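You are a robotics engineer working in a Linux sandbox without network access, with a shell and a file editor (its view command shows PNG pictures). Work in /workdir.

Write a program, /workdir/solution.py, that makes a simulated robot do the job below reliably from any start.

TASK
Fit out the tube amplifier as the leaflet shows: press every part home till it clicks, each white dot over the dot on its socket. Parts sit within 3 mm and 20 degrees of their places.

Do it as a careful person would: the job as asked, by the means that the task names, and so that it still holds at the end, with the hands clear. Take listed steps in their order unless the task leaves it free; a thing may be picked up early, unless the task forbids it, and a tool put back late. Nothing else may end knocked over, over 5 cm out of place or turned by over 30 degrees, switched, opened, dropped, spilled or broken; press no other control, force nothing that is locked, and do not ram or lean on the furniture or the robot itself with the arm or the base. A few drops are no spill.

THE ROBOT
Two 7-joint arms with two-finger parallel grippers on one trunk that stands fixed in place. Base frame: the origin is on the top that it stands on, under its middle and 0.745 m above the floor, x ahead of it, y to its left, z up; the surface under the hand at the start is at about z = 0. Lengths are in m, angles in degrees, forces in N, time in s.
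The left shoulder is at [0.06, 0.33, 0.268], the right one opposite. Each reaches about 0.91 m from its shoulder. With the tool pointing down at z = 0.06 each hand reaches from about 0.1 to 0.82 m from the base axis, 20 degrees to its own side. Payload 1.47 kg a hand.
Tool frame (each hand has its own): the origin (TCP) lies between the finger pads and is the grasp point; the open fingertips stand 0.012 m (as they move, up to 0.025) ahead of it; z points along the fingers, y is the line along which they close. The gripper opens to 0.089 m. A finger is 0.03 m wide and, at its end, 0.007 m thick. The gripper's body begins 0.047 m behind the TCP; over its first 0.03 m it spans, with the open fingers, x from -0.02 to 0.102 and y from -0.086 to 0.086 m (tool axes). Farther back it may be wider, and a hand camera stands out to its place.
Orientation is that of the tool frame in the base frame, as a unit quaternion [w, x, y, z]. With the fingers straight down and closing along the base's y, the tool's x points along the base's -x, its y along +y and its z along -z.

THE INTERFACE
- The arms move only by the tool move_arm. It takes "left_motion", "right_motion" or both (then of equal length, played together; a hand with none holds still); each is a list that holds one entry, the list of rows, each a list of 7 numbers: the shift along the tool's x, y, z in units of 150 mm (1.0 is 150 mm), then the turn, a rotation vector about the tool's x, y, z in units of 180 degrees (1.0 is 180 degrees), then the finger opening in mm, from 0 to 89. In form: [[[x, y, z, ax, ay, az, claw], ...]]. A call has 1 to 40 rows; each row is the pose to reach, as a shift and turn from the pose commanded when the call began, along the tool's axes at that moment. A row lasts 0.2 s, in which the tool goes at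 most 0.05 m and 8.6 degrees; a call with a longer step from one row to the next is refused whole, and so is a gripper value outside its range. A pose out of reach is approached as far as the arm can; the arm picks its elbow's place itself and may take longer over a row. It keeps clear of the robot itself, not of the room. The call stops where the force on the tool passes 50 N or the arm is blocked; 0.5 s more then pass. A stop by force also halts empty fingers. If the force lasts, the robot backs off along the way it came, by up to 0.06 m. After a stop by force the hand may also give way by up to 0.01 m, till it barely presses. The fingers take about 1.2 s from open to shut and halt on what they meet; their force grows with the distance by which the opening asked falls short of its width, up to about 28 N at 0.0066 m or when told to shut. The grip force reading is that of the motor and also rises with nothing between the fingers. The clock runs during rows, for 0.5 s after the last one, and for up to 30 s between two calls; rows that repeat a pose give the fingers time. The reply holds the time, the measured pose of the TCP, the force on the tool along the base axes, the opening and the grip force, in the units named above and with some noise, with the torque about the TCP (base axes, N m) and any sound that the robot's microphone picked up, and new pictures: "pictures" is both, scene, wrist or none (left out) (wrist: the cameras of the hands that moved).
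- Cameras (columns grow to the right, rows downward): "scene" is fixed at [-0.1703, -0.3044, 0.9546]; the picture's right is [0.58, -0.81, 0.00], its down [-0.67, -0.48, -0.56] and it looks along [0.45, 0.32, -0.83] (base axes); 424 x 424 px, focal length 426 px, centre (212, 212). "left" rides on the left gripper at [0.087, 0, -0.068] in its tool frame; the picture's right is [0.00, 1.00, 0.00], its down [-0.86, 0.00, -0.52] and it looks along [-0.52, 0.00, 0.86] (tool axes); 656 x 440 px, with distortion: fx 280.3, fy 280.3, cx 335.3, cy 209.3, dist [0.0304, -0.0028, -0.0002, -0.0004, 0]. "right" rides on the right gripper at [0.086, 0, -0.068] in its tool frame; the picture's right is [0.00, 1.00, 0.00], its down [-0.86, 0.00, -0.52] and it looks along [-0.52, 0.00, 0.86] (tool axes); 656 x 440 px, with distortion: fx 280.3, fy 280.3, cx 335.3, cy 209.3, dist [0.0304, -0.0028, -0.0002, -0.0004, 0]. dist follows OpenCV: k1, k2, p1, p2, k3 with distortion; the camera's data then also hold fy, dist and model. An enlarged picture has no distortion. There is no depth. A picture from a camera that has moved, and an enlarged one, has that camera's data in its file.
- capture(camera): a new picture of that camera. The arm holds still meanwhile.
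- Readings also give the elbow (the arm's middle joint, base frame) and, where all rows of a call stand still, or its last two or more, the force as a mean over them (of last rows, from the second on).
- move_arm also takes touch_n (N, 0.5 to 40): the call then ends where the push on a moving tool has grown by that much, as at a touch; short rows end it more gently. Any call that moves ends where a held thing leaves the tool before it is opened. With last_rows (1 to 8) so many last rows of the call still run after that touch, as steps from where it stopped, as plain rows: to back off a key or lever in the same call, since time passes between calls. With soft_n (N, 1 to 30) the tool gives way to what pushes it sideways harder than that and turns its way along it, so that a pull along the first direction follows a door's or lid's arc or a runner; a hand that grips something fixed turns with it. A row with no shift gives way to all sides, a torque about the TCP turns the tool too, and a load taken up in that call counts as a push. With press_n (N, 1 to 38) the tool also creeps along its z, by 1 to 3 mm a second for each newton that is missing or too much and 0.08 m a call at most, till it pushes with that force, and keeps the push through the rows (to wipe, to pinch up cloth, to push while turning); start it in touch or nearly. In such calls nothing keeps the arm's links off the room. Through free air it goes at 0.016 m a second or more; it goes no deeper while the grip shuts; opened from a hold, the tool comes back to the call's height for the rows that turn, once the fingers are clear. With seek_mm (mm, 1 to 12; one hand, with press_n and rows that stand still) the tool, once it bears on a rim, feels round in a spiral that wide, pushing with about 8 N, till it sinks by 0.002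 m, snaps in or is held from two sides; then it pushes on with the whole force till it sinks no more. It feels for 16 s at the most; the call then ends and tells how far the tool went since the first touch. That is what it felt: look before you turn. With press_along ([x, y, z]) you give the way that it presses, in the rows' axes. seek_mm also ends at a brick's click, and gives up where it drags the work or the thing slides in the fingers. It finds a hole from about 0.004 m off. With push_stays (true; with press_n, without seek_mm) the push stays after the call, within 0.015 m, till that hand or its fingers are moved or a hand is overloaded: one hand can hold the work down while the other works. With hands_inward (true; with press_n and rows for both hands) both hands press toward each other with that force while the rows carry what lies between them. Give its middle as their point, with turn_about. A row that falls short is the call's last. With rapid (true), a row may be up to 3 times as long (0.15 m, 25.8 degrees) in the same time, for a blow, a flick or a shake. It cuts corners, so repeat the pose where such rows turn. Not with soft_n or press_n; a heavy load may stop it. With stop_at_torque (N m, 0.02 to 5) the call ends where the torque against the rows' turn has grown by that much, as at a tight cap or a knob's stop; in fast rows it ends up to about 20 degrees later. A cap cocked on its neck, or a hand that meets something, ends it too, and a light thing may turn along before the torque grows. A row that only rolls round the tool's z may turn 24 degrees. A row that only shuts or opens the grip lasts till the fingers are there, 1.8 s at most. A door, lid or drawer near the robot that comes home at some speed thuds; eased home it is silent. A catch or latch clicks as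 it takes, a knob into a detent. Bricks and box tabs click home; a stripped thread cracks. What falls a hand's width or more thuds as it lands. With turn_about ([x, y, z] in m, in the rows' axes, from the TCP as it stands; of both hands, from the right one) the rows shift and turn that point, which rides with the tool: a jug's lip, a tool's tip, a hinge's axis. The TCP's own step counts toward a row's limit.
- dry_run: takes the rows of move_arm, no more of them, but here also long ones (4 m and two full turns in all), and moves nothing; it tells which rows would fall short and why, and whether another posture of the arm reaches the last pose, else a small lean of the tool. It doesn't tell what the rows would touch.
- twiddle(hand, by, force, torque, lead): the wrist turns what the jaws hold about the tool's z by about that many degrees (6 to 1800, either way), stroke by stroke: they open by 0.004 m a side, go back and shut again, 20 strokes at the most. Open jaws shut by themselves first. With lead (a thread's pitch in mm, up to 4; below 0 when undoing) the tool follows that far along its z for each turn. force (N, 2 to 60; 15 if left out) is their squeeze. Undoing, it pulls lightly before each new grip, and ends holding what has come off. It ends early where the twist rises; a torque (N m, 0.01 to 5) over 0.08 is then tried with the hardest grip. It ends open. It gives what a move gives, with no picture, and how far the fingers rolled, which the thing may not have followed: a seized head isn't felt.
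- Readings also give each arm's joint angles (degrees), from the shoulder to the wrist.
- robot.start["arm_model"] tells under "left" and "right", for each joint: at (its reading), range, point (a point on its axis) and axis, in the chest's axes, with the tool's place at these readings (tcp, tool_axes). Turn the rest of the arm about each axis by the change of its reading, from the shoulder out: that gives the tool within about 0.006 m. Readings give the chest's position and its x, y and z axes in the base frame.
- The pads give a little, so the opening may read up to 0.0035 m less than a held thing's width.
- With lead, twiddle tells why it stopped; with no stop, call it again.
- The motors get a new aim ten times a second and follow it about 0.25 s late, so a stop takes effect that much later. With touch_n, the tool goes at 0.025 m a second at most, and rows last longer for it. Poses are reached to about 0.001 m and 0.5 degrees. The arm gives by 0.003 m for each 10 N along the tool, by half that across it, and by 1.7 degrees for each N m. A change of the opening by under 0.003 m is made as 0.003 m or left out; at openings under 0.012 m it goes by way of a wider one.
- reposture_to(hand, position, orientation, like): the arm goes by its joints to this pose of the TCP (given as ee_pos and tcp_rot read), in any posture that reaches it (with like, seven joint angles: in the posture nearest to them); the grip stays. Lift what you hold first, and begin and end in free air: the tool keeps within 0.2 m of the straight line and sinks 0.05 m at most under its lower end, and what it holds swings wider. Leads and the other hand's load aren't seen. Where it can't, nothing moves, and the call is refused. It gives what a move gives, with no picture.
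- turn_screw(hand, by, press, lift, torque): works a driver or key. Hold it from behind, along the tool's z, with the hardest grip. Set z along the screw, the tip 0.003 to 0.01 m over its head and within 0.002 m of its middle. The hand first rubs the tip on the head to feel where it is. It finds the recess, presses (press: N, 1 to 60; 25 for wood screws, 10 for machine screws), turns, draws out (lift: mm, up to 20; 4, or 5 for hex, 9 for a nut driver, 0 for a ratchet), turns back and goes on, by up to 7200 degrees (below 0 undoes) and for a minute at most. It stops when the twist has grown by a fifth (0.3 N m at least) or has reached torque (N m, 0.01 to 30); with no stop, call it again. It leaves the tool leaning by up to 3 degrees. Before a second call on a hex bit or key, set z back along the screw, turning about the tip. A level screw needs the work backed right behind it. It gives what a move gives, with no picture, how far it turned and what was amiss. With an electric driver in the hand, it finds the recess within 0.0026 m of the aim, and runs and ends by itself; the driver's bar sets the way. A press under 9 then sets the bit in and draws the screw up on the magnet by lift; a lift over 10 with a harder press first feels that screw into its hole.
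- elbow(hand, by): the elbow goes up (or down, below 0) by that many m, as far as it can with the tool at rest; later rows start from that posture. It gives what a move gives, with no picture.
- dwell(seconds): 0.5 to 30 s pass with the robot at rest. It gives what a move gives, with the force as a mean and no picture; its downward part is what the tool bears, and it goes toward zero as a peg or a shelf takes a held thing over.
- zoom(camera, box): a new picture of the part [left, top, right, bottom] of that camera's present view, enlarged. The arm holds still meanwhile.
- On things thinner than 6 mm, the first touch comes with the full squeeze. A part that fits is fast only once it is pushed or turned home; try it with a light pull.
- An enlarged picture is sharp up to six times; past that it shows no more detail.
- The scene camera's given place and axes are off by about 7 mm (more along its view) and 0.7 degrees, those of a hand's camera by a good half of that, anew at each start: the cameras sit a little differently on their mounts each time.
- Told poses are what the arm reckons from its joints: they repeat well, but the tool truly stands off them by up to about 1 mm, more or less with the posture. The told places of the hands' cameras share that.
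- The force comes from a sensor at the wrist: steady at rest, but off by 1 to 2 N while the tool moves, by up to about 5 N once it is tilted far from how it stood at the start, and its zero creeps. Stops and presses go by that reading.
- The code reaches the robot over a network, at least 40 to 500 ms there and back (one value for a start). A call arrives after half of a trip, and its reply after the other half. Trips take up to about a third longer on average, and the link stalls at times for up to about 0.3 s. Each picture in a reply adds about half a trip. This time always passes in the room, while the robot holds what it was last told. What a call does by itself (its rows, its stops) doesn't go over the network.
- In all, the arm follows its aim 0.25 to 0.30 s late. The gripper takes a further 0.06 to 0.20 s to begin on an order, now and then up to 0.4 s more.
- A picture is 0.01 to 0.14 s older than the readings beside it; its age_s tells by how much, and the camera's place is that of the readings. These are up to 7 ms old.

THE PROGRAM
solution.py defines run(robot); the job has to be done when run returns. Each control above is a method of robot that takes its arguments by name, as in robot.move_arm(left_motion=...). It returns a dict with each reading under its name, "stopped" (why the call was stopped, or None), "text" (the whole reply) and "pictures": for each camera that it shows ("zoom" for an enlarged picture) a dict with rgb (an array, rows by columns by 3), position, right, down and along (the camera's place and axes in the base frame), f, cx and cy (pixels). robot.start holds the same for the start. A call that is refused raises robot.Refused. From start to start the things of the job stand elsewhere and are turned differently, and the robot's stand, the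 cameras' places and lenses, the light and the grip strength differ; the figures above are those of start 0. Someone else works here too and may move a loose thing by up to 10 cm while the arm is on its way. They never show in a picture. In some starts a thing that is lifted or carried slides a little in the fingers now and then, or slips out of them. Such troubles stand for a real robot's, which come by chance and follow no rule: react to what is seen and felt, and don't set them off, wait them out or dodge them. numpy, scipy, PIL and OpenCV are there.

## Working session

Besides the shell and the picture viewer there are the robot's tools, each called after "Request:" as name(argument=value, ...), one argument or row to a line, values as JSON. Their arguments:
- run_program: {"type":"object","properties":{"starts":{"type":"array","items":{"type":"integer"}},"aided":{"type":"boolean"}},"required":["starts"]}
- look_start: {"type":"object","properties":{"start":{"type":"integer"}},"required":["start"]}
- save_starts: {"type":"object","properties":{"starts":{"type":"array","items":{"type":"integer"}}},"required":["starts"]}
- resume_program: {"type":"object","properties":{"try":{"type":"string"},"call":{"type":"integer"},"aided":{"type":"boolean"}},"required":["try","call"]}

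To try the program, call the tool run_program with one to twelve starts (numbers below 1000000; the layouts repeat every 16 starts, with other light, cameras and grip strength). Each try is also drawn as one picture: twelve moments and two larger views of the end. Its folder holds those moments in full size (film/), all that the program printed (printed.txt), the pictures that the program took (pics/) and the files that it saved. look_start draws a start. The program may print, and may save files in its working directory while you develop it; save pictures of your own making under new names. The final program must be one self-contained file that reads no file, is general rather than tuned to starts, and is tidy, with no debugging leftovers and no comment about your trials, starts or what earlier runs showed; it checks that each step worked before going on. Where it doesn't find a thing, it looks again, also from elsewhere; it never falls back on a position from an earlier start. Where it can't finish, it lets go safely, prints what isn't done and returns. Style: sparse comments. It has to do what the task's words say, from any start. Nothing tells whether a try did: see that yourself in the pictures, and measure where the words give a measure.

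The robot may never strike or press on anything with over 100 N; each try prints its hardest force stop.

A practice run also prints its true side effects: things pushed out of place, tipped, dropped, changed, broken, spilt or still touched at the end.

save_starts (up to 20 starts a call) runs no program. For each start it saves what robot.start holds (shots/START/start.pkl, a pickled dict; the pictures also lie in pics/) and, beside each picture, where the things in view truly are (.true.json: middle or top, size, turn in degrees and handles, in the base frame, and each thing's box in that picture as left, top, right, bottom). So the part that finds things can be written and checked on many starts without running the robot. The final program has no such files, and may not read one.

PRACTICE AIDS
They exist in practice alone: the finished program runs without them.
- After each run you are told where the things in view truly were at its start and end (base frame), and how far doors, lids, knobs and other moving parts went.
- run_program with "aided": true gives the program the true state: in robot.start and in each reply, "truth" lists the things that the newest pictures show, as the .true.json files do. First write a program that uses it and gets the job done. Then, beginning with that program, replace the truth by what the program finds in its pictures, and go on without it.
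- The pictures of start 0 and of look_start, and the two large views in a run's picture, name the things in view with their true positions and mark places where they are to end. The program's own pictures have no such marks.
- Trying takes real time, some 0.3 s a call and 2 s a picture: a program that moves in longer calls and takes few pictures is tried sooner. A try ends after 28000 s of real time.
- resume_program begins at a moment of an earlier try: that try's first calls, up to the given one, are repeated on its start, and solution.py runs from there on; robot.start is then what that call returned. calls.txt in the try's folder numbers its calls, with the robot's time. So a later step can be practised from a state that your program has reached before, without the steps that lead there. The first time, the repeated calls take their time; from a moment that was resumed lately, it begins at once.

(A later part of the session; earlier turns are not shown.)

Request:
run_program(
  starts=[116,99,105,97,110,120,107,102,98,101,109,111],
  aided=true,
)

```text
start 116: the program ran to its end; ended at 1503 s after 892 calls; force stops 0; side effects: ta knob3 is still touched; picture: runs/033_start116/film.png
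truly, at the start (base frame, m): tube amplifier chassis middle [0.21, 0.125, 0.059], turned -174.0 degrees; black power tube middle [0.411, 0.505, 0.026], turned -177.0 degrees; black power tube middle [0.365, 0.433, 0.06], turned -117.0 degrees; black power tube middle [0.502, 0.42, 0.016], turned -168.0 degrees; black power tube middle [0.36, 0.301, 0.06], turned -98.0 degrees; brown rectifier tube middle [0.231, 0.431, 0.029], turned -159.0 degrees; blue capacitor middle [0.306, 0.632, 0.017], turned -101.0 degrees; blue capacitor middle [0.224, 0.332, 0.027], turned 164.0 degrees; small radio tube middle [0.419, -0.138, 0.02], turned -180.0 degrees; tube shield middle [0.244, -0.179, 0.024], turned -162.0 degrees; small radio tube middle [0.292, 0.01, 0.01], turned 95.0 degrees; tube shield middle [0.321, -0.302, 0.024], turned -38.0 degrees; small radio tube middle [0.31, -0.204, 0.02], turned 167.0 degrees; tube shield middle [0.249, -0.333, 0.024], turned 22.0 degrees; amplifier knob middle [0.128, -0.11, 0.012], turned 109.0 degrees; amplifier knob middle [0.175, -0.205, 0.019], turned 177.0 degrees
truly, at the end (base frame, m): tube amplifier chassis middle [0.21, 0.125, 0.059], turned -174.0 degrees; black power tube middle [0.411, 0.505, 0.026], turned -177.0 degrees; black power tube middle [0.365, 0.433, 0.06], turned -117.0 degrees; black power tube middle [0.502, 0.42, 0.016], turned -168.0 degrees; black power tube middle [0.36, 0.301, 0.06], turned -98.0 degrees; brown rectifier tube middle [0.231, 0.431, 0.029], turned -159.0 degrees; blue capacitor middle [0.306, 0.632, 0.017], turned -101.0 degrees; blue capacitor middle [0.224, 0.332, 0.027], turned 164.0 degrees; small radio tube middle [0.419, -0.138, 0.02], turned -180.0 degrees; tube shield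 middle [0.244, -0.18, 0.024], turned -159.0 degrees; small radio tube middle [0.292, 0.011, 0.01], turned 96.0 degrees; tube shield middle [0.321, -0.302, 0.024], turned -38.0 degrees; small radio tube middle [0.31, -0.204, 0.02], turned 167.0 degrees; tube shield middle [0.249, -0.333, 0.024], turned 22.0 degrees; amplifier knob middle [0.243, -0.009, 0.012], turned 149.0 degrees; amplifier knob middle [0.28, -0.094, 0.022], turned -18.0 degrees
t 1501

start 99: the program ran to its end; ended at 1503 s after 949 calls; force stops 0; side effects: none; picture: runs/033_start99/film.png
truly, at the start (base frame, m): tube amplifier chassis middle [0.309, 0.107, 0.059], turned 8.0 degrees; black power tube middle [0.457, 0.534, 0.025], turned 142.0 degrees; black power tube middle [0.469, 0.44, 0.025], turned 144.0 degrees; black power tube middle [0.42, 0.372, 0.06], turned -60.0 degrees; black power tube middle [0.416, 0.304, 0.037], turned -86.0 degrees; brown rectifier tube middle [0.287, 0.419, 0.029], turned -29.0 degrees; blue capacitor middle [0.377, 0.433, 0.027], turned 174.0 degrees; blue capacitor middle [0.293, 0.289, 0.027], turned 56.0 degrees; small radio tube middle [0.319, -0.316, 0.021], turned 69.0 degrees; tube shield middle [0.396, -0.062, 0.019], turned -149.0 degrees; small radio tube middle [0.484, -0.145, 0.017], turned 39.0 degrees; tube shield middle [0.299, -0.213, 0.024], turned -67.0 degrees; small radio tube middle [0.317, -0.272, 0.021], turned 128.0 degrees; tube shield middle [0.364, -0.25, 0.024], turned 172.0 degrees; amplifier knob middle [0.176, -0.189, 0.009], turned -145.0 degrees; amplifier knob middle [0.216, -0.072, 0.012], turned 0.0 degrees
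truly, at the end (base frame, m): tube amplifier chassis middle [0.309, 0.107, 0.059], turned 8.0 degrees; black power tube middle [0.457, 0.534, 0.025], turned 142.0 degrees; black power tube middle [0.469, 0.44, 0.025], turned 144.0 degrees; black power tube middle [0.42, 0.372, 0.06], turned -60.0 degrees; black power tube middle [0.416, 0.304, 0.037], turned -86.0 degrees; brown rectifier tube middle [0.287, 0.419, 0.029], turned -29.0 degrees; blue capacitor middle [0.377, 0.433, 0.027], turned 174.0 degrees; blue capacitor middle [0.293, 0.289, 0.027], turned 56.0 degrees; small radio tube middle [0.319, -0.316, 0.021], turned 69.0 degrees; tube shield middle [0.396, -0.061, 0.019], turned -149.0 degrees; small radio tube middle [0.485, -0.145, 0.016], turned 40.0 degrees; tube shield middle [0.299, -0.213, 0.024], turned -67.0 degrees; small radio tube middle [0.318, -0.272, 0.021], turned 128.0 degrees; tube shield middle [0.364, -0.25, 0.024], turned 172.0 degrees; amplifier knob middle [0.261, -0.163, 0.022], turned -135.0 degrees; amplifier knob middle [0.362, -0.13, 0.022], turned 157.0 degrees
t 1502

start 105: the program ran to its end; ended at 1503 s after 956 calls; force stops 0; side effects: ta knob2 is still touched; picture: runs/033_start105/film.png
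truly, at the start (base frame, m): tube amplifier chassis middle [0.315, 0.15, 0.059], turned -90.0 degrees; black power tube middle [0.399, 0.699, 0.016], turned 62.0 degrees; black power tube middle [0.561, 0.637, 0.016], turned -150.0 degrees; black power tube middle [0.58, 0.547, 0.016], turned 35.0 degrees; black power tube middle [0.448, 0.28, 0.015], turned -133.0 degrees; brown rectifier tube middle [0.274, 0.489, 0.029], turned -60.0 degrees; blue capacitor middle [0.277, 0.577, 0.027], turned 63.0 degrees; blue capacitor middle [0.38, 0.372, 0.027], turned 20.0 degrees; small radio tube middle [0.457, -0.063, 0.021], turned 174.0 degrees; tube shield middle [0.467, -0.161, 0.024], turned -19.0 degrees; small radio tube middle [0.512, -0.294, 0.011], turned 149.0 degrees; tube shield middle [0.371, -0.143, 0.024], turned -145.0 degrees; small radio tube middle [0.389, -0.274, 0.02], turned -154.0 degrees; tube shield middle [0.366, -0.215, 0.024], turned -122.0 degrees; amplifier knob middle [0.192, -0.013, 0.012], turned 9.0 degrees; amplifier knob middle [0.277, -0.123, 0.019], turned 120.0 degrees
truly, at the end (base frame, m): tube amplifier chassis middle [0.315, 0.15, 0.059], turned -90.0 degrees; black power tube middle [0.561, 0.637, 0.016], turned -150.0 degrees; black power tube middle [0.58, 0.547, 0.016], turned 35.0 degrees; black power tube middle [0.448, 0.28, 0.015], turned -133.0 degrees; brown rectifier tube middle [0.278, 0.491, 0.028], turned 18.0 degrees; blue capacitor middle [0.38, 0.372, 0.027], turned -2.0 degrees; small radio tube middle [0.457, -0.063, 0.021], turned 174.0 degrees; tube shield middle [0.467, -0.161, 0.024], turned -19.0 degrees; small radio tube middle [0.512, -0.294, 0.011], turned 149.0 degrees; tube shield middle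 [0.371, -0.143, 0.024], turned -148.0 degrees; small radio tube middle [0.39, -0.274, 0.021], turned -154.0 degrees; tube shield middle [0.367, -0.213, 0.024], turned -122.0 degrees; amplifier knob middle [0.282, -0.173, 0.022], turned -145.0 degrees; amplifier knob middle [0.284, -0.069, 0.192], turned -118.0 degrees; amplifier knob middle [0.322, -0.074, 0.019], turned 7.0 degrees; pilot lamp jewel middle [0.314, -0.23, 0.019], turned 133.0 degrees
t 1501

start 97: the program ran to its end; ended at 1503 s after 842 calls; force stops 0; side effects: none; picture: runs/033_start97/film.png
truly, at the start (base frame, m): tube amplifier chassis middle [0.282, 0.137, 0.059], turned -91.0 degrees; black power tube middle [0.577, 0.525, 0.016], turned -179.0 degrees; black power tube middle [0.42, 0.488, 0.06], turned -115.0 degrees; black power tube middle [0.417, 0.38, 0.037], turned 90.0 degrees; black power tube middle [0.501, 0.392, 0.017], turned -23.0 degrees; brown rectifier tube middle [0.295, 0.356, 0.029], turned 11.0 degrees; blue capacitor middle [0.335, 0.535, 0.048], turned -68.0 degrees; blue capacitor middle [0.289, 0.521, 0.026], turned 20.0 degrees; small radio tube middle [0.306, -0.19, 0.021], turned -176.0 degrees; tube shield middle [0.569, -0.201, 0.014], turned 179.0 degrees; small radio tube middle [0.459, -0.003, 0.011], turned -1.0 degrees; tube shield middle [0.347, -0.109, 0.024], turned -55.0 degrees; small radio tube middle [0.39, -0.118, 0.021], turned 180.0 degrees; tube shield middle [0.344, -0.26, 0.024], turned -56.0 degrees; amplifier knob middle [0.227, -0.135, 0.019], turned -179.0 degrees; amplifier knob middle [0.276, -0.126, 0.019], turned 170.0 degrees
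truly, at the end (base frame, m): tube amplifier chassis middle [0.282, 0.137, 0.059], turned -91.0 degrees; black power tube middle [0.577, 0.525, 0.016], turned -179.0 degrees; black power tube middle [0.42, 0.488, 0.06], turned -115.0 degrees; black power tube middle [0.417, 0.38, 0.037], turned 90.0 degrees; black power tube middle [0.501, 0.392, 0.017], turned -23.0 degrees; brown rectifier tube middle [0.295, 0.356, 0.029], turned 11.0 degrees; blue capacitor middle [0.335, 0.535, 0.048], turned -68.0 degrees; blue capacitor middle [0.289, 0.521, 0.026], turned 20.0 degrees; small radio tube middle [0.301, -0.19, 0.021], turned -176.0 degrees; tube shield middle [0.569, -0.201, 0.014], turned 179.0 degrees; small radio tube middle [0.459, -0.003, 0.011], turned -1.0 degrees; tube shield middle [0.357, -0.11, 0.024], turned -5.0 degrees; small radio tube middle [0.385, -0.118, 0.021], turned 180.0 degrees; tube shield middle [0.347, -0.26, 0.024], turned -7.0 degrees; amplifier knob middle [0.278, -0.113, 0.022], turned 73.0 degrees; amplifier knob middle [0.457, 0.187, 0.012], turned 21.0 degrees
t 1501

start 110: the program ran to its end; ended at 1503 s after 950 calls; force stops 0; side effects: none; picture: runs/033_start110/film.png
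truly, at the start (base frame, m): tube amplifier chassis middle [0.321, 0.044, 0.059], turned 2.0 degrees; black power tube middle [0.578, 0.445, 0.016], turned -1.0 degrees; black power tube middle [0.382, 0.39, 0.026], turned 30.0 degrees; black power tube middle [0.548, 0.285, 0.016], turned 164.0 degrees; black power tube middle [0.268, 0.466, 0.025], turned -167.0 degrees; brown rectifier tube middle [0.287, 0.264, 0.029], turned 10.0 degrees; blue capacitor middle [0.331, 0.483, 0.026], turned -84.0 degrees; blue capacitor middle [0.343, 0.167, 0.016], turned 92.0 degrees; small radio tube middle [0.335, -0.083, 0.011], turned 79.0 degrees; tube shield middle [0.313, -0.166, 0.024], turned -1.0 degrees; small radio tube middle [0.373, -0.285, 0.021], turned -5.0 degrees; tube shield middle [0.426, -0.128, 0.024], turned -110.0 degrees; small radio tube middle [0.366, -0.219, 0.021], turned 174.0 degrees; tube shield middle [0.473, -0.283, 0.024], turned -45.0 degrees; amplifier knob middle [0.221, -0.185, 0.019], turned -161.0 degrees; amplifier knob middle [0.245, -0.317, 0.019], turned -176.0 degrees
truly, at the end (base frame, m): tube amplifier chassis middle [0.321, 0.044, 0.059], turned 2.0 degrees; black power tube middle [0.578, 0.445, 0.016], turned -1.0 degrees; black power tube middle [0.382, 0.39, 0.026], turned 30.0 degrees; black power tube middle [0.548, 0.285, 0.016], turned 164.0 degrees; black power tube middle [0.268, 0.466, 0.025], turned -167.0 degrees; brown rectifier tube middle [0.287, 0.264, 0.029], turned 10.0 degrees; blue capacitor middle [0.331, 0.483, 0.026], turned -84.0 degrees; blue capacitor middle [0.343, 0.167, 0.016], turned 92.0 degrees; small radio tube middle [0.335, -0.083, 0.011], turned 79.0 degrees; tube shield middle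 [0.313, -0.166, 0.024], turned -1.0 degrees; small radio tube middle [0.373, -0.285, 0.021], turned -5.0 degrees; tube shield middle [0.426, -0.128, 0.024], turned -110.0 degrees; small radio tube middle [0.366, -0.219, 0.021], turned 174.0 degrees; tube shield middle [0.473, -0.283, 0.024], turned -45.0 degrees; amplifier knob middle [0.467, 0.189, 0.012], turned 20.0 degrees; amplifier knob middle [0.258, -0.09, 0.012], turned -177.0 degrees
t 1502

start 120: the program ran to its end; ended at 1354 s after 833 calls; force stops 0; side effects: ta small3 is still touched; picture: runs/033_start120/film.png
truly, at the start (base frame, m): tube amplifier chassis middle [0.206, -0.033, 0.059], turned 180.0 degrees; black power tube middle [0.224, 0.184, 0.026], turned 52.0 degrees; black power tube middle [0.369, 0.317, 0.037], turned -96.0 degrees; black power tube middle [0.224, 0.09, 0.016], turned -92.0 degrees; black power tube middle [0.366, 0.157, 0.06], turned -98.0 degrees; brown rectifier tube middle [0.18, 0.268, 0.029], turned -89.0 degrees; blue capacitor middle [0.228, 0.375, 0.027], turned -109.0 degrees; blue capacitor middle [0.387, 0.066, 0.017], turned -99.0 degrees; small radio tube middle [0.34, -0.351, 0.021], turned -1.0 degrees; tube shield middle [0.416, -0.465, 0.024], turned 108.0 degrees; small radio tube middle [0.273, -0.159, 0.011], turned -56.0 degrees; tube shield middle [0.185, -0.173, 0.014], turned -32.0 degrees; small radio tube middle [0.253, -0.341, 0.02], turned -22.0 degrees; tube shield middle [0.249, -0.455, 0.024], turned -114.0 degrees; amplifier knob middle [0.178, -0.291, 0.019], turned -113.0 degrees; amplifier knob middle [0.18, -0.345, 0.019], turned -176.0 degrees
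truly, at the end (base frame, m): tube amplifier chassis middle [0.206, -0.033, 0.059], turned 180.0 degrees; black power tube middle [0.224, 0.184, 0.026], turned 52.0 degrees; black power tube middle [0.369, 0.317, 0.037], turned -96.0 degrees; black power tube middle [0.224, 0.09, 0.016], turned -92.0 degrees; black power tube middle [0.366, 0.157, 0.06], turned -98.0 degrees; brown rectifier tube middle [0.18, 0.268, 0.029], turned -89.0 degrees; blue capacitor middle [0.387, 0.067, 0.017], turned -99.0 degrees; small radio tube middle [0.414, -0.095, 0.01], turned -8.0 degrees; tube shield middle [0.388, -0.16, 0.014], turned -30.0 degrees; small radio tube middle [0.273, -0.159, 0.011], turned -56.0 degrees; tube shield middle [0.388, 0.012, 0.014], turned 81.0 degrees; small radio tube middle [0.345, 0.588, 0.325], turned -46.0 degrees; tube shield middle [0.304, -0.436, 0.024], turned -147.0 degrees; amplifier knob middle [0.178, -0.291, 0.019], turned -113.0 degrees; amplifier knob middle [0.18, -0.345, 0.019], turned -176.0 degrees; amplifier knob middle [0.172, -0.469, 0.019], turned 34.0 degrees
t 1354

start 107: the program ran to its end; ended at 1503 s after 938 calls; force stops 0; side effects: ta shield2 is still touched; picture: runs/033_start107/film.png
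truly, at the start (base frame, m): tube amplifier chassis middle [0.236, 0.108, 0.059], turned 2.0 degrees; black power tube middle [0.244, 0.365, 0.025], turned 2.0 degrees; black power tube middle [0.228, 0.455, 0.026], turned 152.0 degrees; black power tube middle [0.37, 0.372, 0.06], turned -60.0 degrees; black power tube middle [0.414, 0.237, 0.015], turned -45.0 degrees; brown rectifier tube middle [0.488, 0.489, 0.019], turned 136.0 degrees; blue capacitor middle [0.328, 0.5, 0.027], turned -2.0 degrees; blue capacitor middle [0.324, 0.404, 0.026], turned -179.0 degrees; small radio tube middle [0.407, -0.25, 0.02], turned -11.0 degrees; tube shield middle [0.297, -0.221, 0.024], turned -1.0 degrees; small radio tube middle [0.327, -0.28, 0.02], turned 149.0 degrees; tube shield middle [0.334, -0.066, 0.024], turned -6.0 degrees; small radio tube middle [0.451, -0.163, 0.01], turned 4.0 degrees; tube shield middle [0.226, -0.176, 0.024], turned -167.0 degrees; amplifier knob middle [0.172, -0.176, 0.019], turned 37.0 degrees; amplifier knob middle [0.164, -0.088, 0.019], turned -102.0 degrees
truly, at the end (base frame, m): tube amplifier chassis middle [0.236, 0.108, 0.059], turned 2.0 degrees; black power tube middle [0.244, 0.365, 0.025], turned 2.0 degrees; black power tube middle [0.37, 0.372, 0.06], turned -60.0 degrees; black power tube middle [0.414, 0.237, 0.015], turned -45.0 degrees; brown rectifier tube middle [0.488, 0.489, 0.019], turned 136.0 degrees; blue capacitor middle [0.328, 0.5, 0.027], turned -2.0 degrees; blue capacitor middle [0.324, 0.404, 0.026], turned -179.0 degrees; small radio tube middle [0.34, -0.028, 0.01], turned -91.0 degrees; tube shield middle [0.305, -0.13, 0.024], turned 177.0 degrees; small radio tube middle [0.327, -0.28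, 0.021], turned 149.0 degrees; tube shield middle [0.251, -0.138, 0.032], turned 178.0 degrees; small radio tube middle [0.295, -0.216, 0.021], turned 82.0 degrees; tube shield middle [0.417, 0.0, 0.014], turned 172.0 degrees; amplifier knob middle [0.172, -0.176, 0.019], turned 37.0 degrees; amplifier knob middle [0.164, -0.088, 0.019], turned -102.0 degrees; amplifier knob middle [0.195, -0.305, 0.019], turned 124.0 degrees
t 1502

start 102: the program ran to its end; ended at 1501 s after 921 calls; force stops 0; side effects: none; picture: runs/033_start102/film.png
truly, at the start (base frame, m): tube amplifier chassis middle [0.283, 0.053, 0.059], turned -92.0 degrees; black power tube middle [0.367, 0.46, 0.06], turned -85.0 degrees; black power tube middle [0.556, 0.287, 0.016], turned -15.0 degrees; black power tube middle [0.318, 0.294, 0.058], turned -47.0 degrees; black power tube middle [0.459, 0.17, 0.016], turned -88.0 degrees; brown rectifier tube middle [0.493, 0.427, 0.019], turned 155.0 degrees; blue capacitor middle [0.281, 0.445, 0.048], turned -71.0 degrees; blue capacitor middle [0.509, 0.316, 0.016], turned -42.0 degrees; small radio tube middle [0.36, -0.112, 0.017], turned 54.0 degrees; tube shield middle [0.46, -0.222, 0.024], turned -5.0 degrees; small radio tube middle [0.49, -0.31, 0.015], turned -45.0 degrees; tube shield middle [0.378, -0.278, 0.024], turned 12.0 degrees; small radio tube middle [0.469, -0.154, 0.02], turned 80.0 degrees; tube shield middle [0.31, -0.31, 0.024], turned -4.0 degrees; amplifier knob middle [0.237, -0.141, 0.019], turned 31.0 degrees; amplifier knob middle [0.203, -0.338, 0.019], turned -7.0 degrees
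truly, at the end (base frame, m): tube amplifier chassis middle [0.283, 0.053, 0.059], turned -92.0 degrees; black power tube middle [0.367, 0.46, 0.06], turned -85.0 degrees; black power tube middle [0.556, 0.287, 0.016], turned -15.0 degrees; black power tube middle [0.318, 0.294, 0.058], turned -47.0 degrees; black power tube middle [0.459, 0.17, 0.016], turned -88.0 degrees; brown rectifier tube middle [0.493, 0.427, 0.019], turned 155.0 degrees; blue capacitor middle [0.281, 0.445, 0.048], turned -71.0 degrees; blue capacitor middle [0.509, 0.316, 0.016], turned -42.0 degrees; small radio tube middle [0.36, -0.112, 0.017], turned 54.0 degrees; tube shield middle [0.326, -0.298, 0.024], turned 122.0 degrees; small radio tube middle [0.35, -0.36, 0.02], turned 177.0 degrees; tube shield middle [0.449, -0.062, 0.014], turned -11.0 degrees; small radio tube middle [0.291, -0.148, 0.02], turned 96.0 degrees; tube shield middle [0.345, -0.185, 0.024], turned -62.0 degrees; amplifier knob middle [0.237, -0.141, 0.019], turned 31.0 degrees; amplifier knob middle [0.162, -0.256, 0.009], turned -44.0 degrees
t 1500

start 98: the program ran to its end; ended at 1071 s after 783 calls; force stops 0; side effects: none; picture: runs/033_start98/film.png
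truly, at the start (base frame, m): tube amplifier chassis middle [0.315, -0.05, 0.059], turned -90.0 degrees; black power tube middle [0.416, 0.376, 0.06], turned -80.0 degrees; black power tube middle [0.414, 0.257, 0.036], turned 95.0 degrees; black power tube middle [0.322, 0.148, 0.026], turned 90.0 degrees; black power tube middle [0.28, 0.224, 0.026], turned -167.0 degrees; brown rectifier tube middle [0.524, 0.283, 0.019], turned -18.0 degrees; blue capacitor middle [0.549, 0.186, 0.017], turned 141.0 degrees; blue capacitor middle [0.267, 0.344, 0.027], turned 118.0 degrees; small radio tube middle [0.456, -0.297, 0.02], turned -151.0 degrees; tube shield middle [0.289, -0.229, 0.024], turned 108.0 degrees; small radio tube middle [0.422, -0.23, 0.02], turned -127.0 degrees; tube shield middle [0.293, -0.304, 0.024], turned 98.0 degrees; small radio tube middle [0.466, -0.247, 0.02], turned 33.0 degrees; tube shield middle [0.335, -0.356, 0.024], turned 104.0 degrees; amplifier knob middle [0.198, -0.245, 0.019], turned -147.0 degrees; amplifier knob middle [0.229, -0.317, 0.019], turned -21.0 degrees
truly, at the end (base frame, m): tube amplifier chassis middle [0.315, -0.05, 0.059], turned -90.0 degrees; black power tube middle [0.416, 0.376, 0.06], turned -80.0 degrees; black power tube middle [0.414, 0.257, 0.036], turned 95.0 degrees; black power tube middle [0.322, 0.148, 0.026], turned 90.0 degrees; black power tube middle [0.28, 0.224, 0.026], turned -167.0 degrees; brown rectifier tube middle [0.524, 0.283, 0.019], turned -18.0 degrees; blue capacitor middle [0.549, 0.186, 0.017], turned 141.0 degrees; blue capacitor middle [0.267, 0.344, 0.027], turned 118.0 degrees; small radio tube middle [0.275, 0.005, 0.077], turned 57.0 degrees; tube shield middle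 [0.275, 0.005, 0.077], turned 57.0 degrees; small radio tube middle [0.275, -0.05, 0.078], turned -167.0 degrees; tube shield middle [0.275, -0.105, 0.077], turned 20.0 degrees; tube shield middle [0.275, -0.05, 0.078], turned -16.0 degrees; amplifier knob middle [0.233, -0.105, 0.057], turned -114.0 degrees; amplifier knob middle [0.233, 0.005, 0.057], turned -5.0 degrees; amplifier knob middle [0.233, -0.05, 0.057], turned 143.0 degrees
cpu 55 t 1071 MB 197 clicked .......xxxxxxxxxx

start 101: the program ran to its end; ended at 1011 s after 726 calls; force stops 0; side effects: none; picture: runs/033_start101/film.png
truly, at the start (base frame, m): tube amplifier chassis middle [0.295, 0.149, 0.059], turned -92.0 degrees; black power tube middle [0.505, 0.511, 0.017], turned -99.0 degrees; black power tube middle [0.572, 0.417, 0.016], turned -10.0 degrees; black power tube middle [0.31, 0.326, 0.026], turned 86.0 degrees; black power tube middle [0.33, 0.453, 0.036], turned 83.0 degrees; brown rectifier tube middle [0.254, 0.401, 0.029], turned 167.0 degrees; blue capacitor middle [0.239, 0.554, 0.027], turned 173.0 degrees; blue capacitor middle [0.462, 0.248, 0.016], turned 114.0 degrees; small radio tube middle [0.54, -0.162, 0.011], turned -172.0 degrees; tube shield middle [0.358, -0.034, 0.024], turned 61.0 degrees; small radio tube middle [0.292, -0.13, 0.021], turned 122.0 degrees; tube shield middle [0.477, -0.112, 0.023], turned 69.0 degrees; small radio tube middle [0.456, -0.063, 0.02], turned -8.0 degrees; tube shield middle [0.377, -0.109, 0.024], turned 14.0 degrees; amplifier knob middle [0.248, -0.03, 0.019], turned -109.0 degrees; amplifier knob middle [0.152, -0.081, 0.009], turned 97.0 degrees
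truly, at the end (base frame, m): tube amplifier chassis middle [0.295, 0.149, 0.059], turned -92.0 degrees; black power tube middle [0.505, 0.511, 0.017], turned -99.0 degrees; black power tube middle [0.572, 0.417, 0.016], turned -10.0 degrees; black power tube middle [0.31, 0.326, 0.026], turned 86.0 degrees; black power tube middle [0.33, 0.453, 0.036], turned 83.0 degrees; brown rectifier tube middle [0.254, 0.401, 0.029], turned 167.0 degrees; blue capacitor middle [0.239, 0.554, 0.027], turned 173.0 degrees; blue capacitor middle [0.462, 0.248, 0.016], turned 114.0 degrees; tube shield middle [0.257, 0.205, 0.077], turned -105.0 degrees; tube shield middle [0.255, 0.15, 0.077], turned 63.0 degrees; small radio tube middle [0.253, 0.095, 0.077], turned -46.0 degrees; tube shield middle [0.253, 0.095, 0.077], turned 47.0 degrees; amplifier knob middle [0.211, 0.096, 0.057], turned -128.0 degrees; amplifier knob middle [0.213, 0.151, 0.057], turned 166.0 degrees; amplifier knob middle [0.215, 0.206, 0.057], turned 29.0 degrees; pilot lamp jewel middle [0.207, 0.042, 0.057], turned 41.0 degrees
cpu 47 t 1011 MB 227 clicked .......xxxxxxxxxx

start 109: the program ran to its end; ended at 1033 s after 689 calls; force stops 0; side effects: none; picture: runs/033_start109/film.png
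truly, at the start (base frame, m): tube amplifier chassis middle [0.332, 0.12, 0.059], turned 175.0 degrees; black power tube middle [0.42, 0.504, 0.06], turned -82.0 degrees; black power tube middle [0.578, 0.433, 0.016], turned 146.0 degrees; black power tube middle [0.388, 0.257, 0.022], turned 16.0 degrees; black power tube middle [0.42, 0.306, 0.06], turned -96.0 degrees; brown rectifier tube middle [0.338, 0.375, 0.04], turned 115.0 degrees; blue capacitor middle [0.33, 0.535, 0.027], turned -102.0 degrees; blue capacitor middle [0.286, 0.288, 0.026], turned 40.0 degrees; small radio tube middle [0.378, -0.159, 0.02], turned -145.0 degrees; tube shield middle [0.333, -0.329, 0.024], turned 87.0 degrees; small radio tube middle [0.367, -0.067, 0.017], turned 58.0 degrees; tube shield middle [0.452, -0.287, 0.024], turned -177.0 degrees; small radio tube middle [0.38, -0.311, 0.02], turned 175.0 degrees; tube shield middle [0.319, -0.19, 0.024], turned -140.0 degrees; amplifier knob middle [0.211, -0.11, 0.019], turned 37.0 degrees; amplifier knob middle [0.216, -0.169, 0.019], turned -22.0 degrees
truly, at the end (base frame, m): tube amplifier chassis middle [0.331, 0.12, 0.059], turned 175.0 degrees; black power tube middle [0.42, 0.504, 0.06], turned -82.0 degrees; black power tube middle [0.578, 0.433, 0.016], turned 146.0 degrees; black power tube middle [0.388, 0.257, 0.022], turned 16.0 degrees; black power tube middle [0.42, 0.306, 0.06], turned -96.0 degrees; brown rectifier tube middle [0.338, 0.375, 0.04], turned 115.0 degrees; blue capacitor middle [0.329, 0.535, 0.027], turned -100.0 degrees; blue capacitor middle [0.286, 0.288, 0.026], turned 40.0 degrees; tube shield middle [0.335, 0.16, 0.077], turned -162.0 degrees; tube shield middle [0.28, 0.165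, 0.077], turned 45.0 degrees; tube shield middle [0.39, 0.155, 0.077], turned -147.0 degrees; amplifier knob middle [0.394, 0.197, 0.057], turned -14.0 degrees; amplifier knob middle [0.339, 0.202, 0.057], turned -169.0 degrees; pilot lamp jewel middle [0.23, 0.215, 0.057], turned 48.0 degrees; first tube amplifier parts board middle [0.335, 0.405, 0.011], turned -90.0 degrees
cpu 43 t 1033 MB 207 clicked .......xxxxxxxxxx

start 111: the program ran to its end; ended at 1024 s after 659 calls; force stops 0; side effects: none; picture: runs/033_start111/film.png
truly, at the start (base frame, m): tube amplifier chassis middle [0.254, -0.048, 0.059], turned -156.0 degrees; black power tube middle [0.564, 0.234, 0.016], turned -10.0 degrees; black power tube middle [0.379, 0.238, 0.025], turned -3.0 degrees; black power tube middle [0.567, 0.36, 0.016], turned -136.0 degrees; black power tube middle [0.281, 0.274, 0.025], turned -22.0 degrees; brown rectifier tube middle [0.389, 0.518, 0.019], turned 89.0 degrees; blue capacitor middle [0.274, 0.366, 0.026], turned 168.0 degrees; blue capacitor middle [0.276, 0.209, 0.026], turned -78.0 degrees; small radio tube middle [0.336, -0.32, 0.021], turned -95.0 degrees; tube shield middle [0.307, -0.262, 0.024], turned -62.0 degrees; small radio tube middle [0.468, -0.408, 0.02], turned -179.0 degrees; tube shield middle [0.541, -0.293, 0.014], turned -171.0 degrees; small radio tube middle [0.378, -0.193, 0.011], turned -82.0 degrees; tube shield middle [0.363, -0.448, 0.024], turned -176.0 degrees; amplifier knob middle [0.255, -0.325, 0.019], turned 66.0 degrees; amplifier knob middle [0.183, -0.284, 0.013], turned 116.0 degrees
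truly, at the end (base frame, m): tube amplifier chassis middle [0.254, -0.048, 0.059], turned -156.0 degrees; black power tube middle [0.564, 0.234, 0.016], turned -10.0 degrees; black power tube middle [0.379, 0.238, 0.025], turned -3.0 degrees; black power tube middle [0.567, 0.36, 0.016], turned -136.0 degrees; black power tube middle [0.281, 0.274, 0.025], turned -22.0 degrees; brown rectifier tube middle [0.389, 0.518, 0.019], turned 89.0 degrees; blue capacitor middle [0.274, 0.366, 0.026], turned 168.0 degrees; blue capacitor middle [0.276, 0.209, 0.026], turned -78.0 degrees; tube shield middle [0.237, -0.012, 0.077], turned 130.0 degrees; tube shield middle [0.287, 0.011, 0.077], turned -119.0 degrees; tube shield middle [0.187, -0.034, 0.077], turned 156.0 degrees; amplifier knob middle [0.27, 0.049, 0.057], turned 73.0 degrees; amplifier knob middle [0.17, 0.004, 0.057], turned 179.0 degrees; amplifier knob middle [0.22, 0.027, 0.057], turned -84.0 degrees; pilot lamp jewel middle [0.119, -0.016, 0.057], turned 164.0 degrees; second tube amplifier parts board middle [0.335, -0.355, 0.011], turned -90.0 degrees
cpu 48 t 1024 MB 196 clicked .......xxxxxxxxxx
```

```bash
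cd /workdir
for s in 98 101 109 111; do echo == $s; grep "pushed\|\*\*\|pop\|thumbed\|caught\|STOPPED\|thud" runs/033_start$s/log.txt | cut -c1-150; done
```

```text
== 98
[58 86s] ** Setback: the small tube sits askew in the fingers
[92 133s]     pushed small tube None clicks 1 F [-0.2 -0.8  0.8] off base [-0.4 -0.3] tool [ 0.4 -0.4] z -1.1
[146 215s]     pushed small tube None clicks 1 F [-0.2 -1.4  1. ] off base [-0.4 -0.5] tool [0.5 0.3] z -1.0
[200 295s]     pushed small tube None clicks 1 F [-0.5 -0.5  0.9] off base [ 0.4 -0.4] tool [ 0.5 -0.3] z -0.9
[253 378s]     heard: pop
[277 400s]     pushed shield None clicks -1 F [ 0.3 -1.2  0.7] off base [-1.1 -0.2] tool [ 1.  -0.2] z -10.3
[281 404s]     caught True
[306 430s]     thumbed False 0
[310 438s]     heard: pop
[358 520s]     heard: pop
[377 539s]     pushed shield None clicks 0 F [-0.5 -1.9  1. ] off base [-1.  1.] tool [1.3 0.8] z -9.6
[381 544s]     caught True
[402 566s]     thumbed True 1
[448 644s]     heard: pop
[460 655s]     pushed shield None clicks 1 F [-0.1 -1.8  0.5] off base [ 1.4 -1.4] tool [-1.9 -0.6] z -2.3
[517 729s]     pushed knob None clicks 1 F [ 0.3 -3.6  0.1] off base [-1.4 -0.6] tool [-1.3  0.9] z -0.4
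[536 759s]    STOPPED stopped in row 3 (left hand): the arm was blocked (arm near the other arm); the commanded pose is now the measured one
[536 759s] ** Setback: the fingers met something beside the knob
[552 784s] ** Setback: the left hand has no clear way to its goal
[622 882s]     pushed knob None clicks 1 F [-0.6  3.3 -0.9] off base [-0.3  0.2] tool [0.3 0.1] z -1.3
[723 1000s]     pushed knob None clicks 1 F [-0.9 -0.6  1.3] off base [-0.9 -1.4] tool [-0.1  1.6] z -4.5
[769 1064s]     pushed pilot jewel None clicks 1 F [-1.7  3.4 -0.4] off base [ 0.6 -0.3] tool [0.5 0.5] z -4.4
== 101
[88 134s]     pushed small tube None clicks 1 F [0.  0.1 0.5] off base [0.5 0.2] tool [-0.1 -0.6] z 0.7
[142 219s]     pushed small tube None clicks 1 F [0.1 0.9 0.5] off base [-0.8 -0.6] tool [ 1.  -0.2] z -0.2
[195 304s]     pushed small tube None clicks 1 F [-0.3  0.1  0.3] off base [-0.9 -1.3] tool [ 1.2 -1. ] z 0.4
[254 395s]     pushed shield None clicks 0 F [-0.3 -1.2  0. ] off base [-1.6  1. ] tool [1.2 1.5] z -7.0
[258 400s]     caught True
[278 422s]     thumbed True 1
[336 513s]     pushed shield None clicks 1 F [-1.2 -0.1 -1.7] off base [ 0.1 -0.8] tool [ 0.4 -0.7] z -0.8
[394 602s]     pushed shield None clicks 1 F [-0.8  0.1  1. ] off base [-0.4  0.5] tool [0.5 0.4] z -1.2
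[467 686s]     pushed knob None clicks 1 F [-0.1 -0.1  0.9] off base [-1.7  0.1] tool [1.4 0.8] z -0.9
[519 751s]     pushed knob None clicks 0 F [-0.1  0.5  1.2] off base [ 1.1 -0.3] tool [1.2 0.1] z -3.9
[523 756s]     caught True
[540 775s]     thumbed True 1
[579 829s]     pushed knob None clicks 1 F [-0.1 -1.1  0.2] off base [ 0.6 -1. ] tool [0.5 1. ] z -0.8
[581 832s] ** Setback: no loose pilot jewel is in sight
[649 930s] ** Setback: the pilot jewel has moved
[659 943s] ** Setback: the pilot jewel is not where it was
[709 1003s]     pushed pilot jewel None clicks 1 F [ 0.7 -0.2  1.3] off base [0.2 0.2] tool [ 0.2 -0.2] z -2.5
== 109
[89 143s]     pushed small tube None clicks 1 F [1.4 0.3 0.7] off base [1.3 0.6] tool [0.4 1.4] z 0.7
[143 226s]     pushed small tube None clicks 1 F [2.1 1.8 0.5] off base [ 0.6 -1.2] tool [1.3 0. ] z -3.1
[219 347s]     pushed small tube None clicks 1 F [ 0.9 -0.8  0.8] off base [ 0.1 -1.1] tool [1.  0.5] z -1.9
[268 428s]     heard: pop
[281 442s]     pushed shield None clicks 0 F [-0.2  0.1  0.5] off base [-1.5  1.1] tool [-1.8  0.3] z -11.6
[285 448s]     caught True
[305 471s]     thumbed True 1
[317 489s] ** Setback: the shield has moved
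[378 591s]     pushed shield None clicks 1 F [ 1.7  0.8 -0.7] off base [ 0.7 -0.7] tool [-0.7  0.7] z -0.4
[437 679s]     pushed shield None clicks 1 F [ 0.5 -0.3  0.7] off base [ 1.4 -0.8] tool [-1.4 -0.7] z -3.8
[489 755s]     pushed knob None clicks 1 F [ 0.9 -0.4  0.3] off base [1.3 0.4] tool [1. 1.] z -0.7
[524 804s]     pushed knob None clicks 1 F [0.6 0.  0.6] off base [0.4 0.1] tool [ 0.  -0.4] z -0.2
[590 888s]     pushed knob None clicks 1 F [0.8 0.2 0.5] off base [2.  1.3] tool [1.3 2. ] z -0.6
[661 996s]     pushed pilot jewel None clicks 0 F [0.7 0.5 1.9] off base [-0.1 -0.9] tool [-0.9  0.2] z -3.6
[665 1001s]     caught True
[686 1026s]     thumbed True 1
== 111
[86 135s]     pushed small tube None clicks 1 F [-0.7 -0.4  0.5] off base [-1.2  1.2] tool [1.6 0.5] z 0.2
[138 218s]     pushed small tube None clicks 1 F [ 0.2 -0.5  0.8] off base [-1.6  1.4] tool [2.1 0.6] z 0.5
[193 303s]     pushed small tube None clicks 1 F [0.4 0.2 0.3] off base [ 0.3 -0.5] tool [-0.4  0.4] z 1.1
[248 391s]     pushed shield None clicks 1 F [0.3 0.  0.5] off base [-1.  -0.1] tool [0.6 0.7] z -0.2
[308 480s]     pushed shield None clicks 0 F [-1.8 -1.5  0.5] off base [0.5 2. ] tool [-2.   0.7] z -6.3
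[312 485s]     caught True
[333 509s]     thumbed True 1
[413 643s]     pushed shield None clicks 1 F [-0.3 -0.3  0.8] off base [-1.2 -0.8] tool [1.4 0.3] z 0.0
[461 713s]     pushed knob None clicks 1 F [-1.4 -2.4 -0.1] off base [-0.8  2.5] tool [ 2.4 -1. ] z -0.5
[525 808s]     pushed knob None clicks 1 F [0.2 1.4 0.8] off base [ 0.1 -0.4] tool [-0.4 -0.1] z -0.7
[568 883s] ** Setback: the fingers did not close on the knob as they should
[578 901s] ** Setback: the knob is not where it was
[615 952s]     pushed knob None clicks 1 F [-0.4  0.3  0.6] off base [-0.6  1.2] tool [ 1.3 -0.3] z -0.5
[655 1016s]     pushed pilot jewel None clicks 1 F [-0.4  0.5  0.8] off base [-0.1 -0.1] tool [-0.1 -0.1] z -0.3
```

```bash
cd /workdir && for s in 116 99 105 97 110 120 107 102; do echo == $s laid $(grep -c laid runs/033_start$s/log.txt) notin $(grep -c "not in truth" runs/033_start$s/log.txt) lost $(grep -c "lost" runs/033_start$s/log.txt); grep "\*\*" runs/033_start$s/log.txt | sed 's/.*\*\* //' | sort | uniq -c | sort -rn | head -5; done; df -h . | tail -1
```

```text
== 116 laid 26 notin 15 lost 0
      2     try: r=f(self,*a,**k)
      1 the fingers met something beside the pilot jewel
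      1     return self.arrive(self.robot.move_arm(**{self.name + "_motion": [rows]}, **options), goal)
== 99 laid 28 notin 19 lost 0
      3 the pilot jewel has moved
      2     try: r=f(self,*a,**k)
      1 the fingers did not close on the knob as they should
      1     return self.arrive(self.robot.move_arm(**{self.name + "_motion": [rows]}, **options), goal)
== 105 laid 28 notin 14 lost 1
      2 the right hand stopped short
      2 the fingers met something beside the pilot jewel
      2 the fingers met something beside the knob
      2     try: r=f(self,*a,**k)
      1     return self.arrive(self.robot.move_arm(**{self.name + "_motion": [rows]}, **options), goal)
== 97 laid 23 notin 15 lost 0
      3 the pilot jewel has moved
      2 the right hand stopped short
      2 the fingers met something beside the knob
      2     try: r=f(self,*a,**k)
      1 the fingers met something beside the pilot jewel
== 110 laid 25 notin 15 lost 0
     28 no spot
      7 there is no room to grip the pilot jewel
      1 the knob has moved
== 120 laid 17 notin 0 lost 0
    265 no spot
== 107 laid 19 notin 0 lost 0
     19 no spot
      1 the fingers met something beside the shield
      1     return self.arrive(self.robot.move_arm(**{self.name + "_motion": [rows]}, **options), goal)
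== 102 laid 18 notin 0 lost 0
      1 the shield has moved
      1 the fingers met something beside the shield
/dev/vda        252G  6.7G   75G   9% /
```

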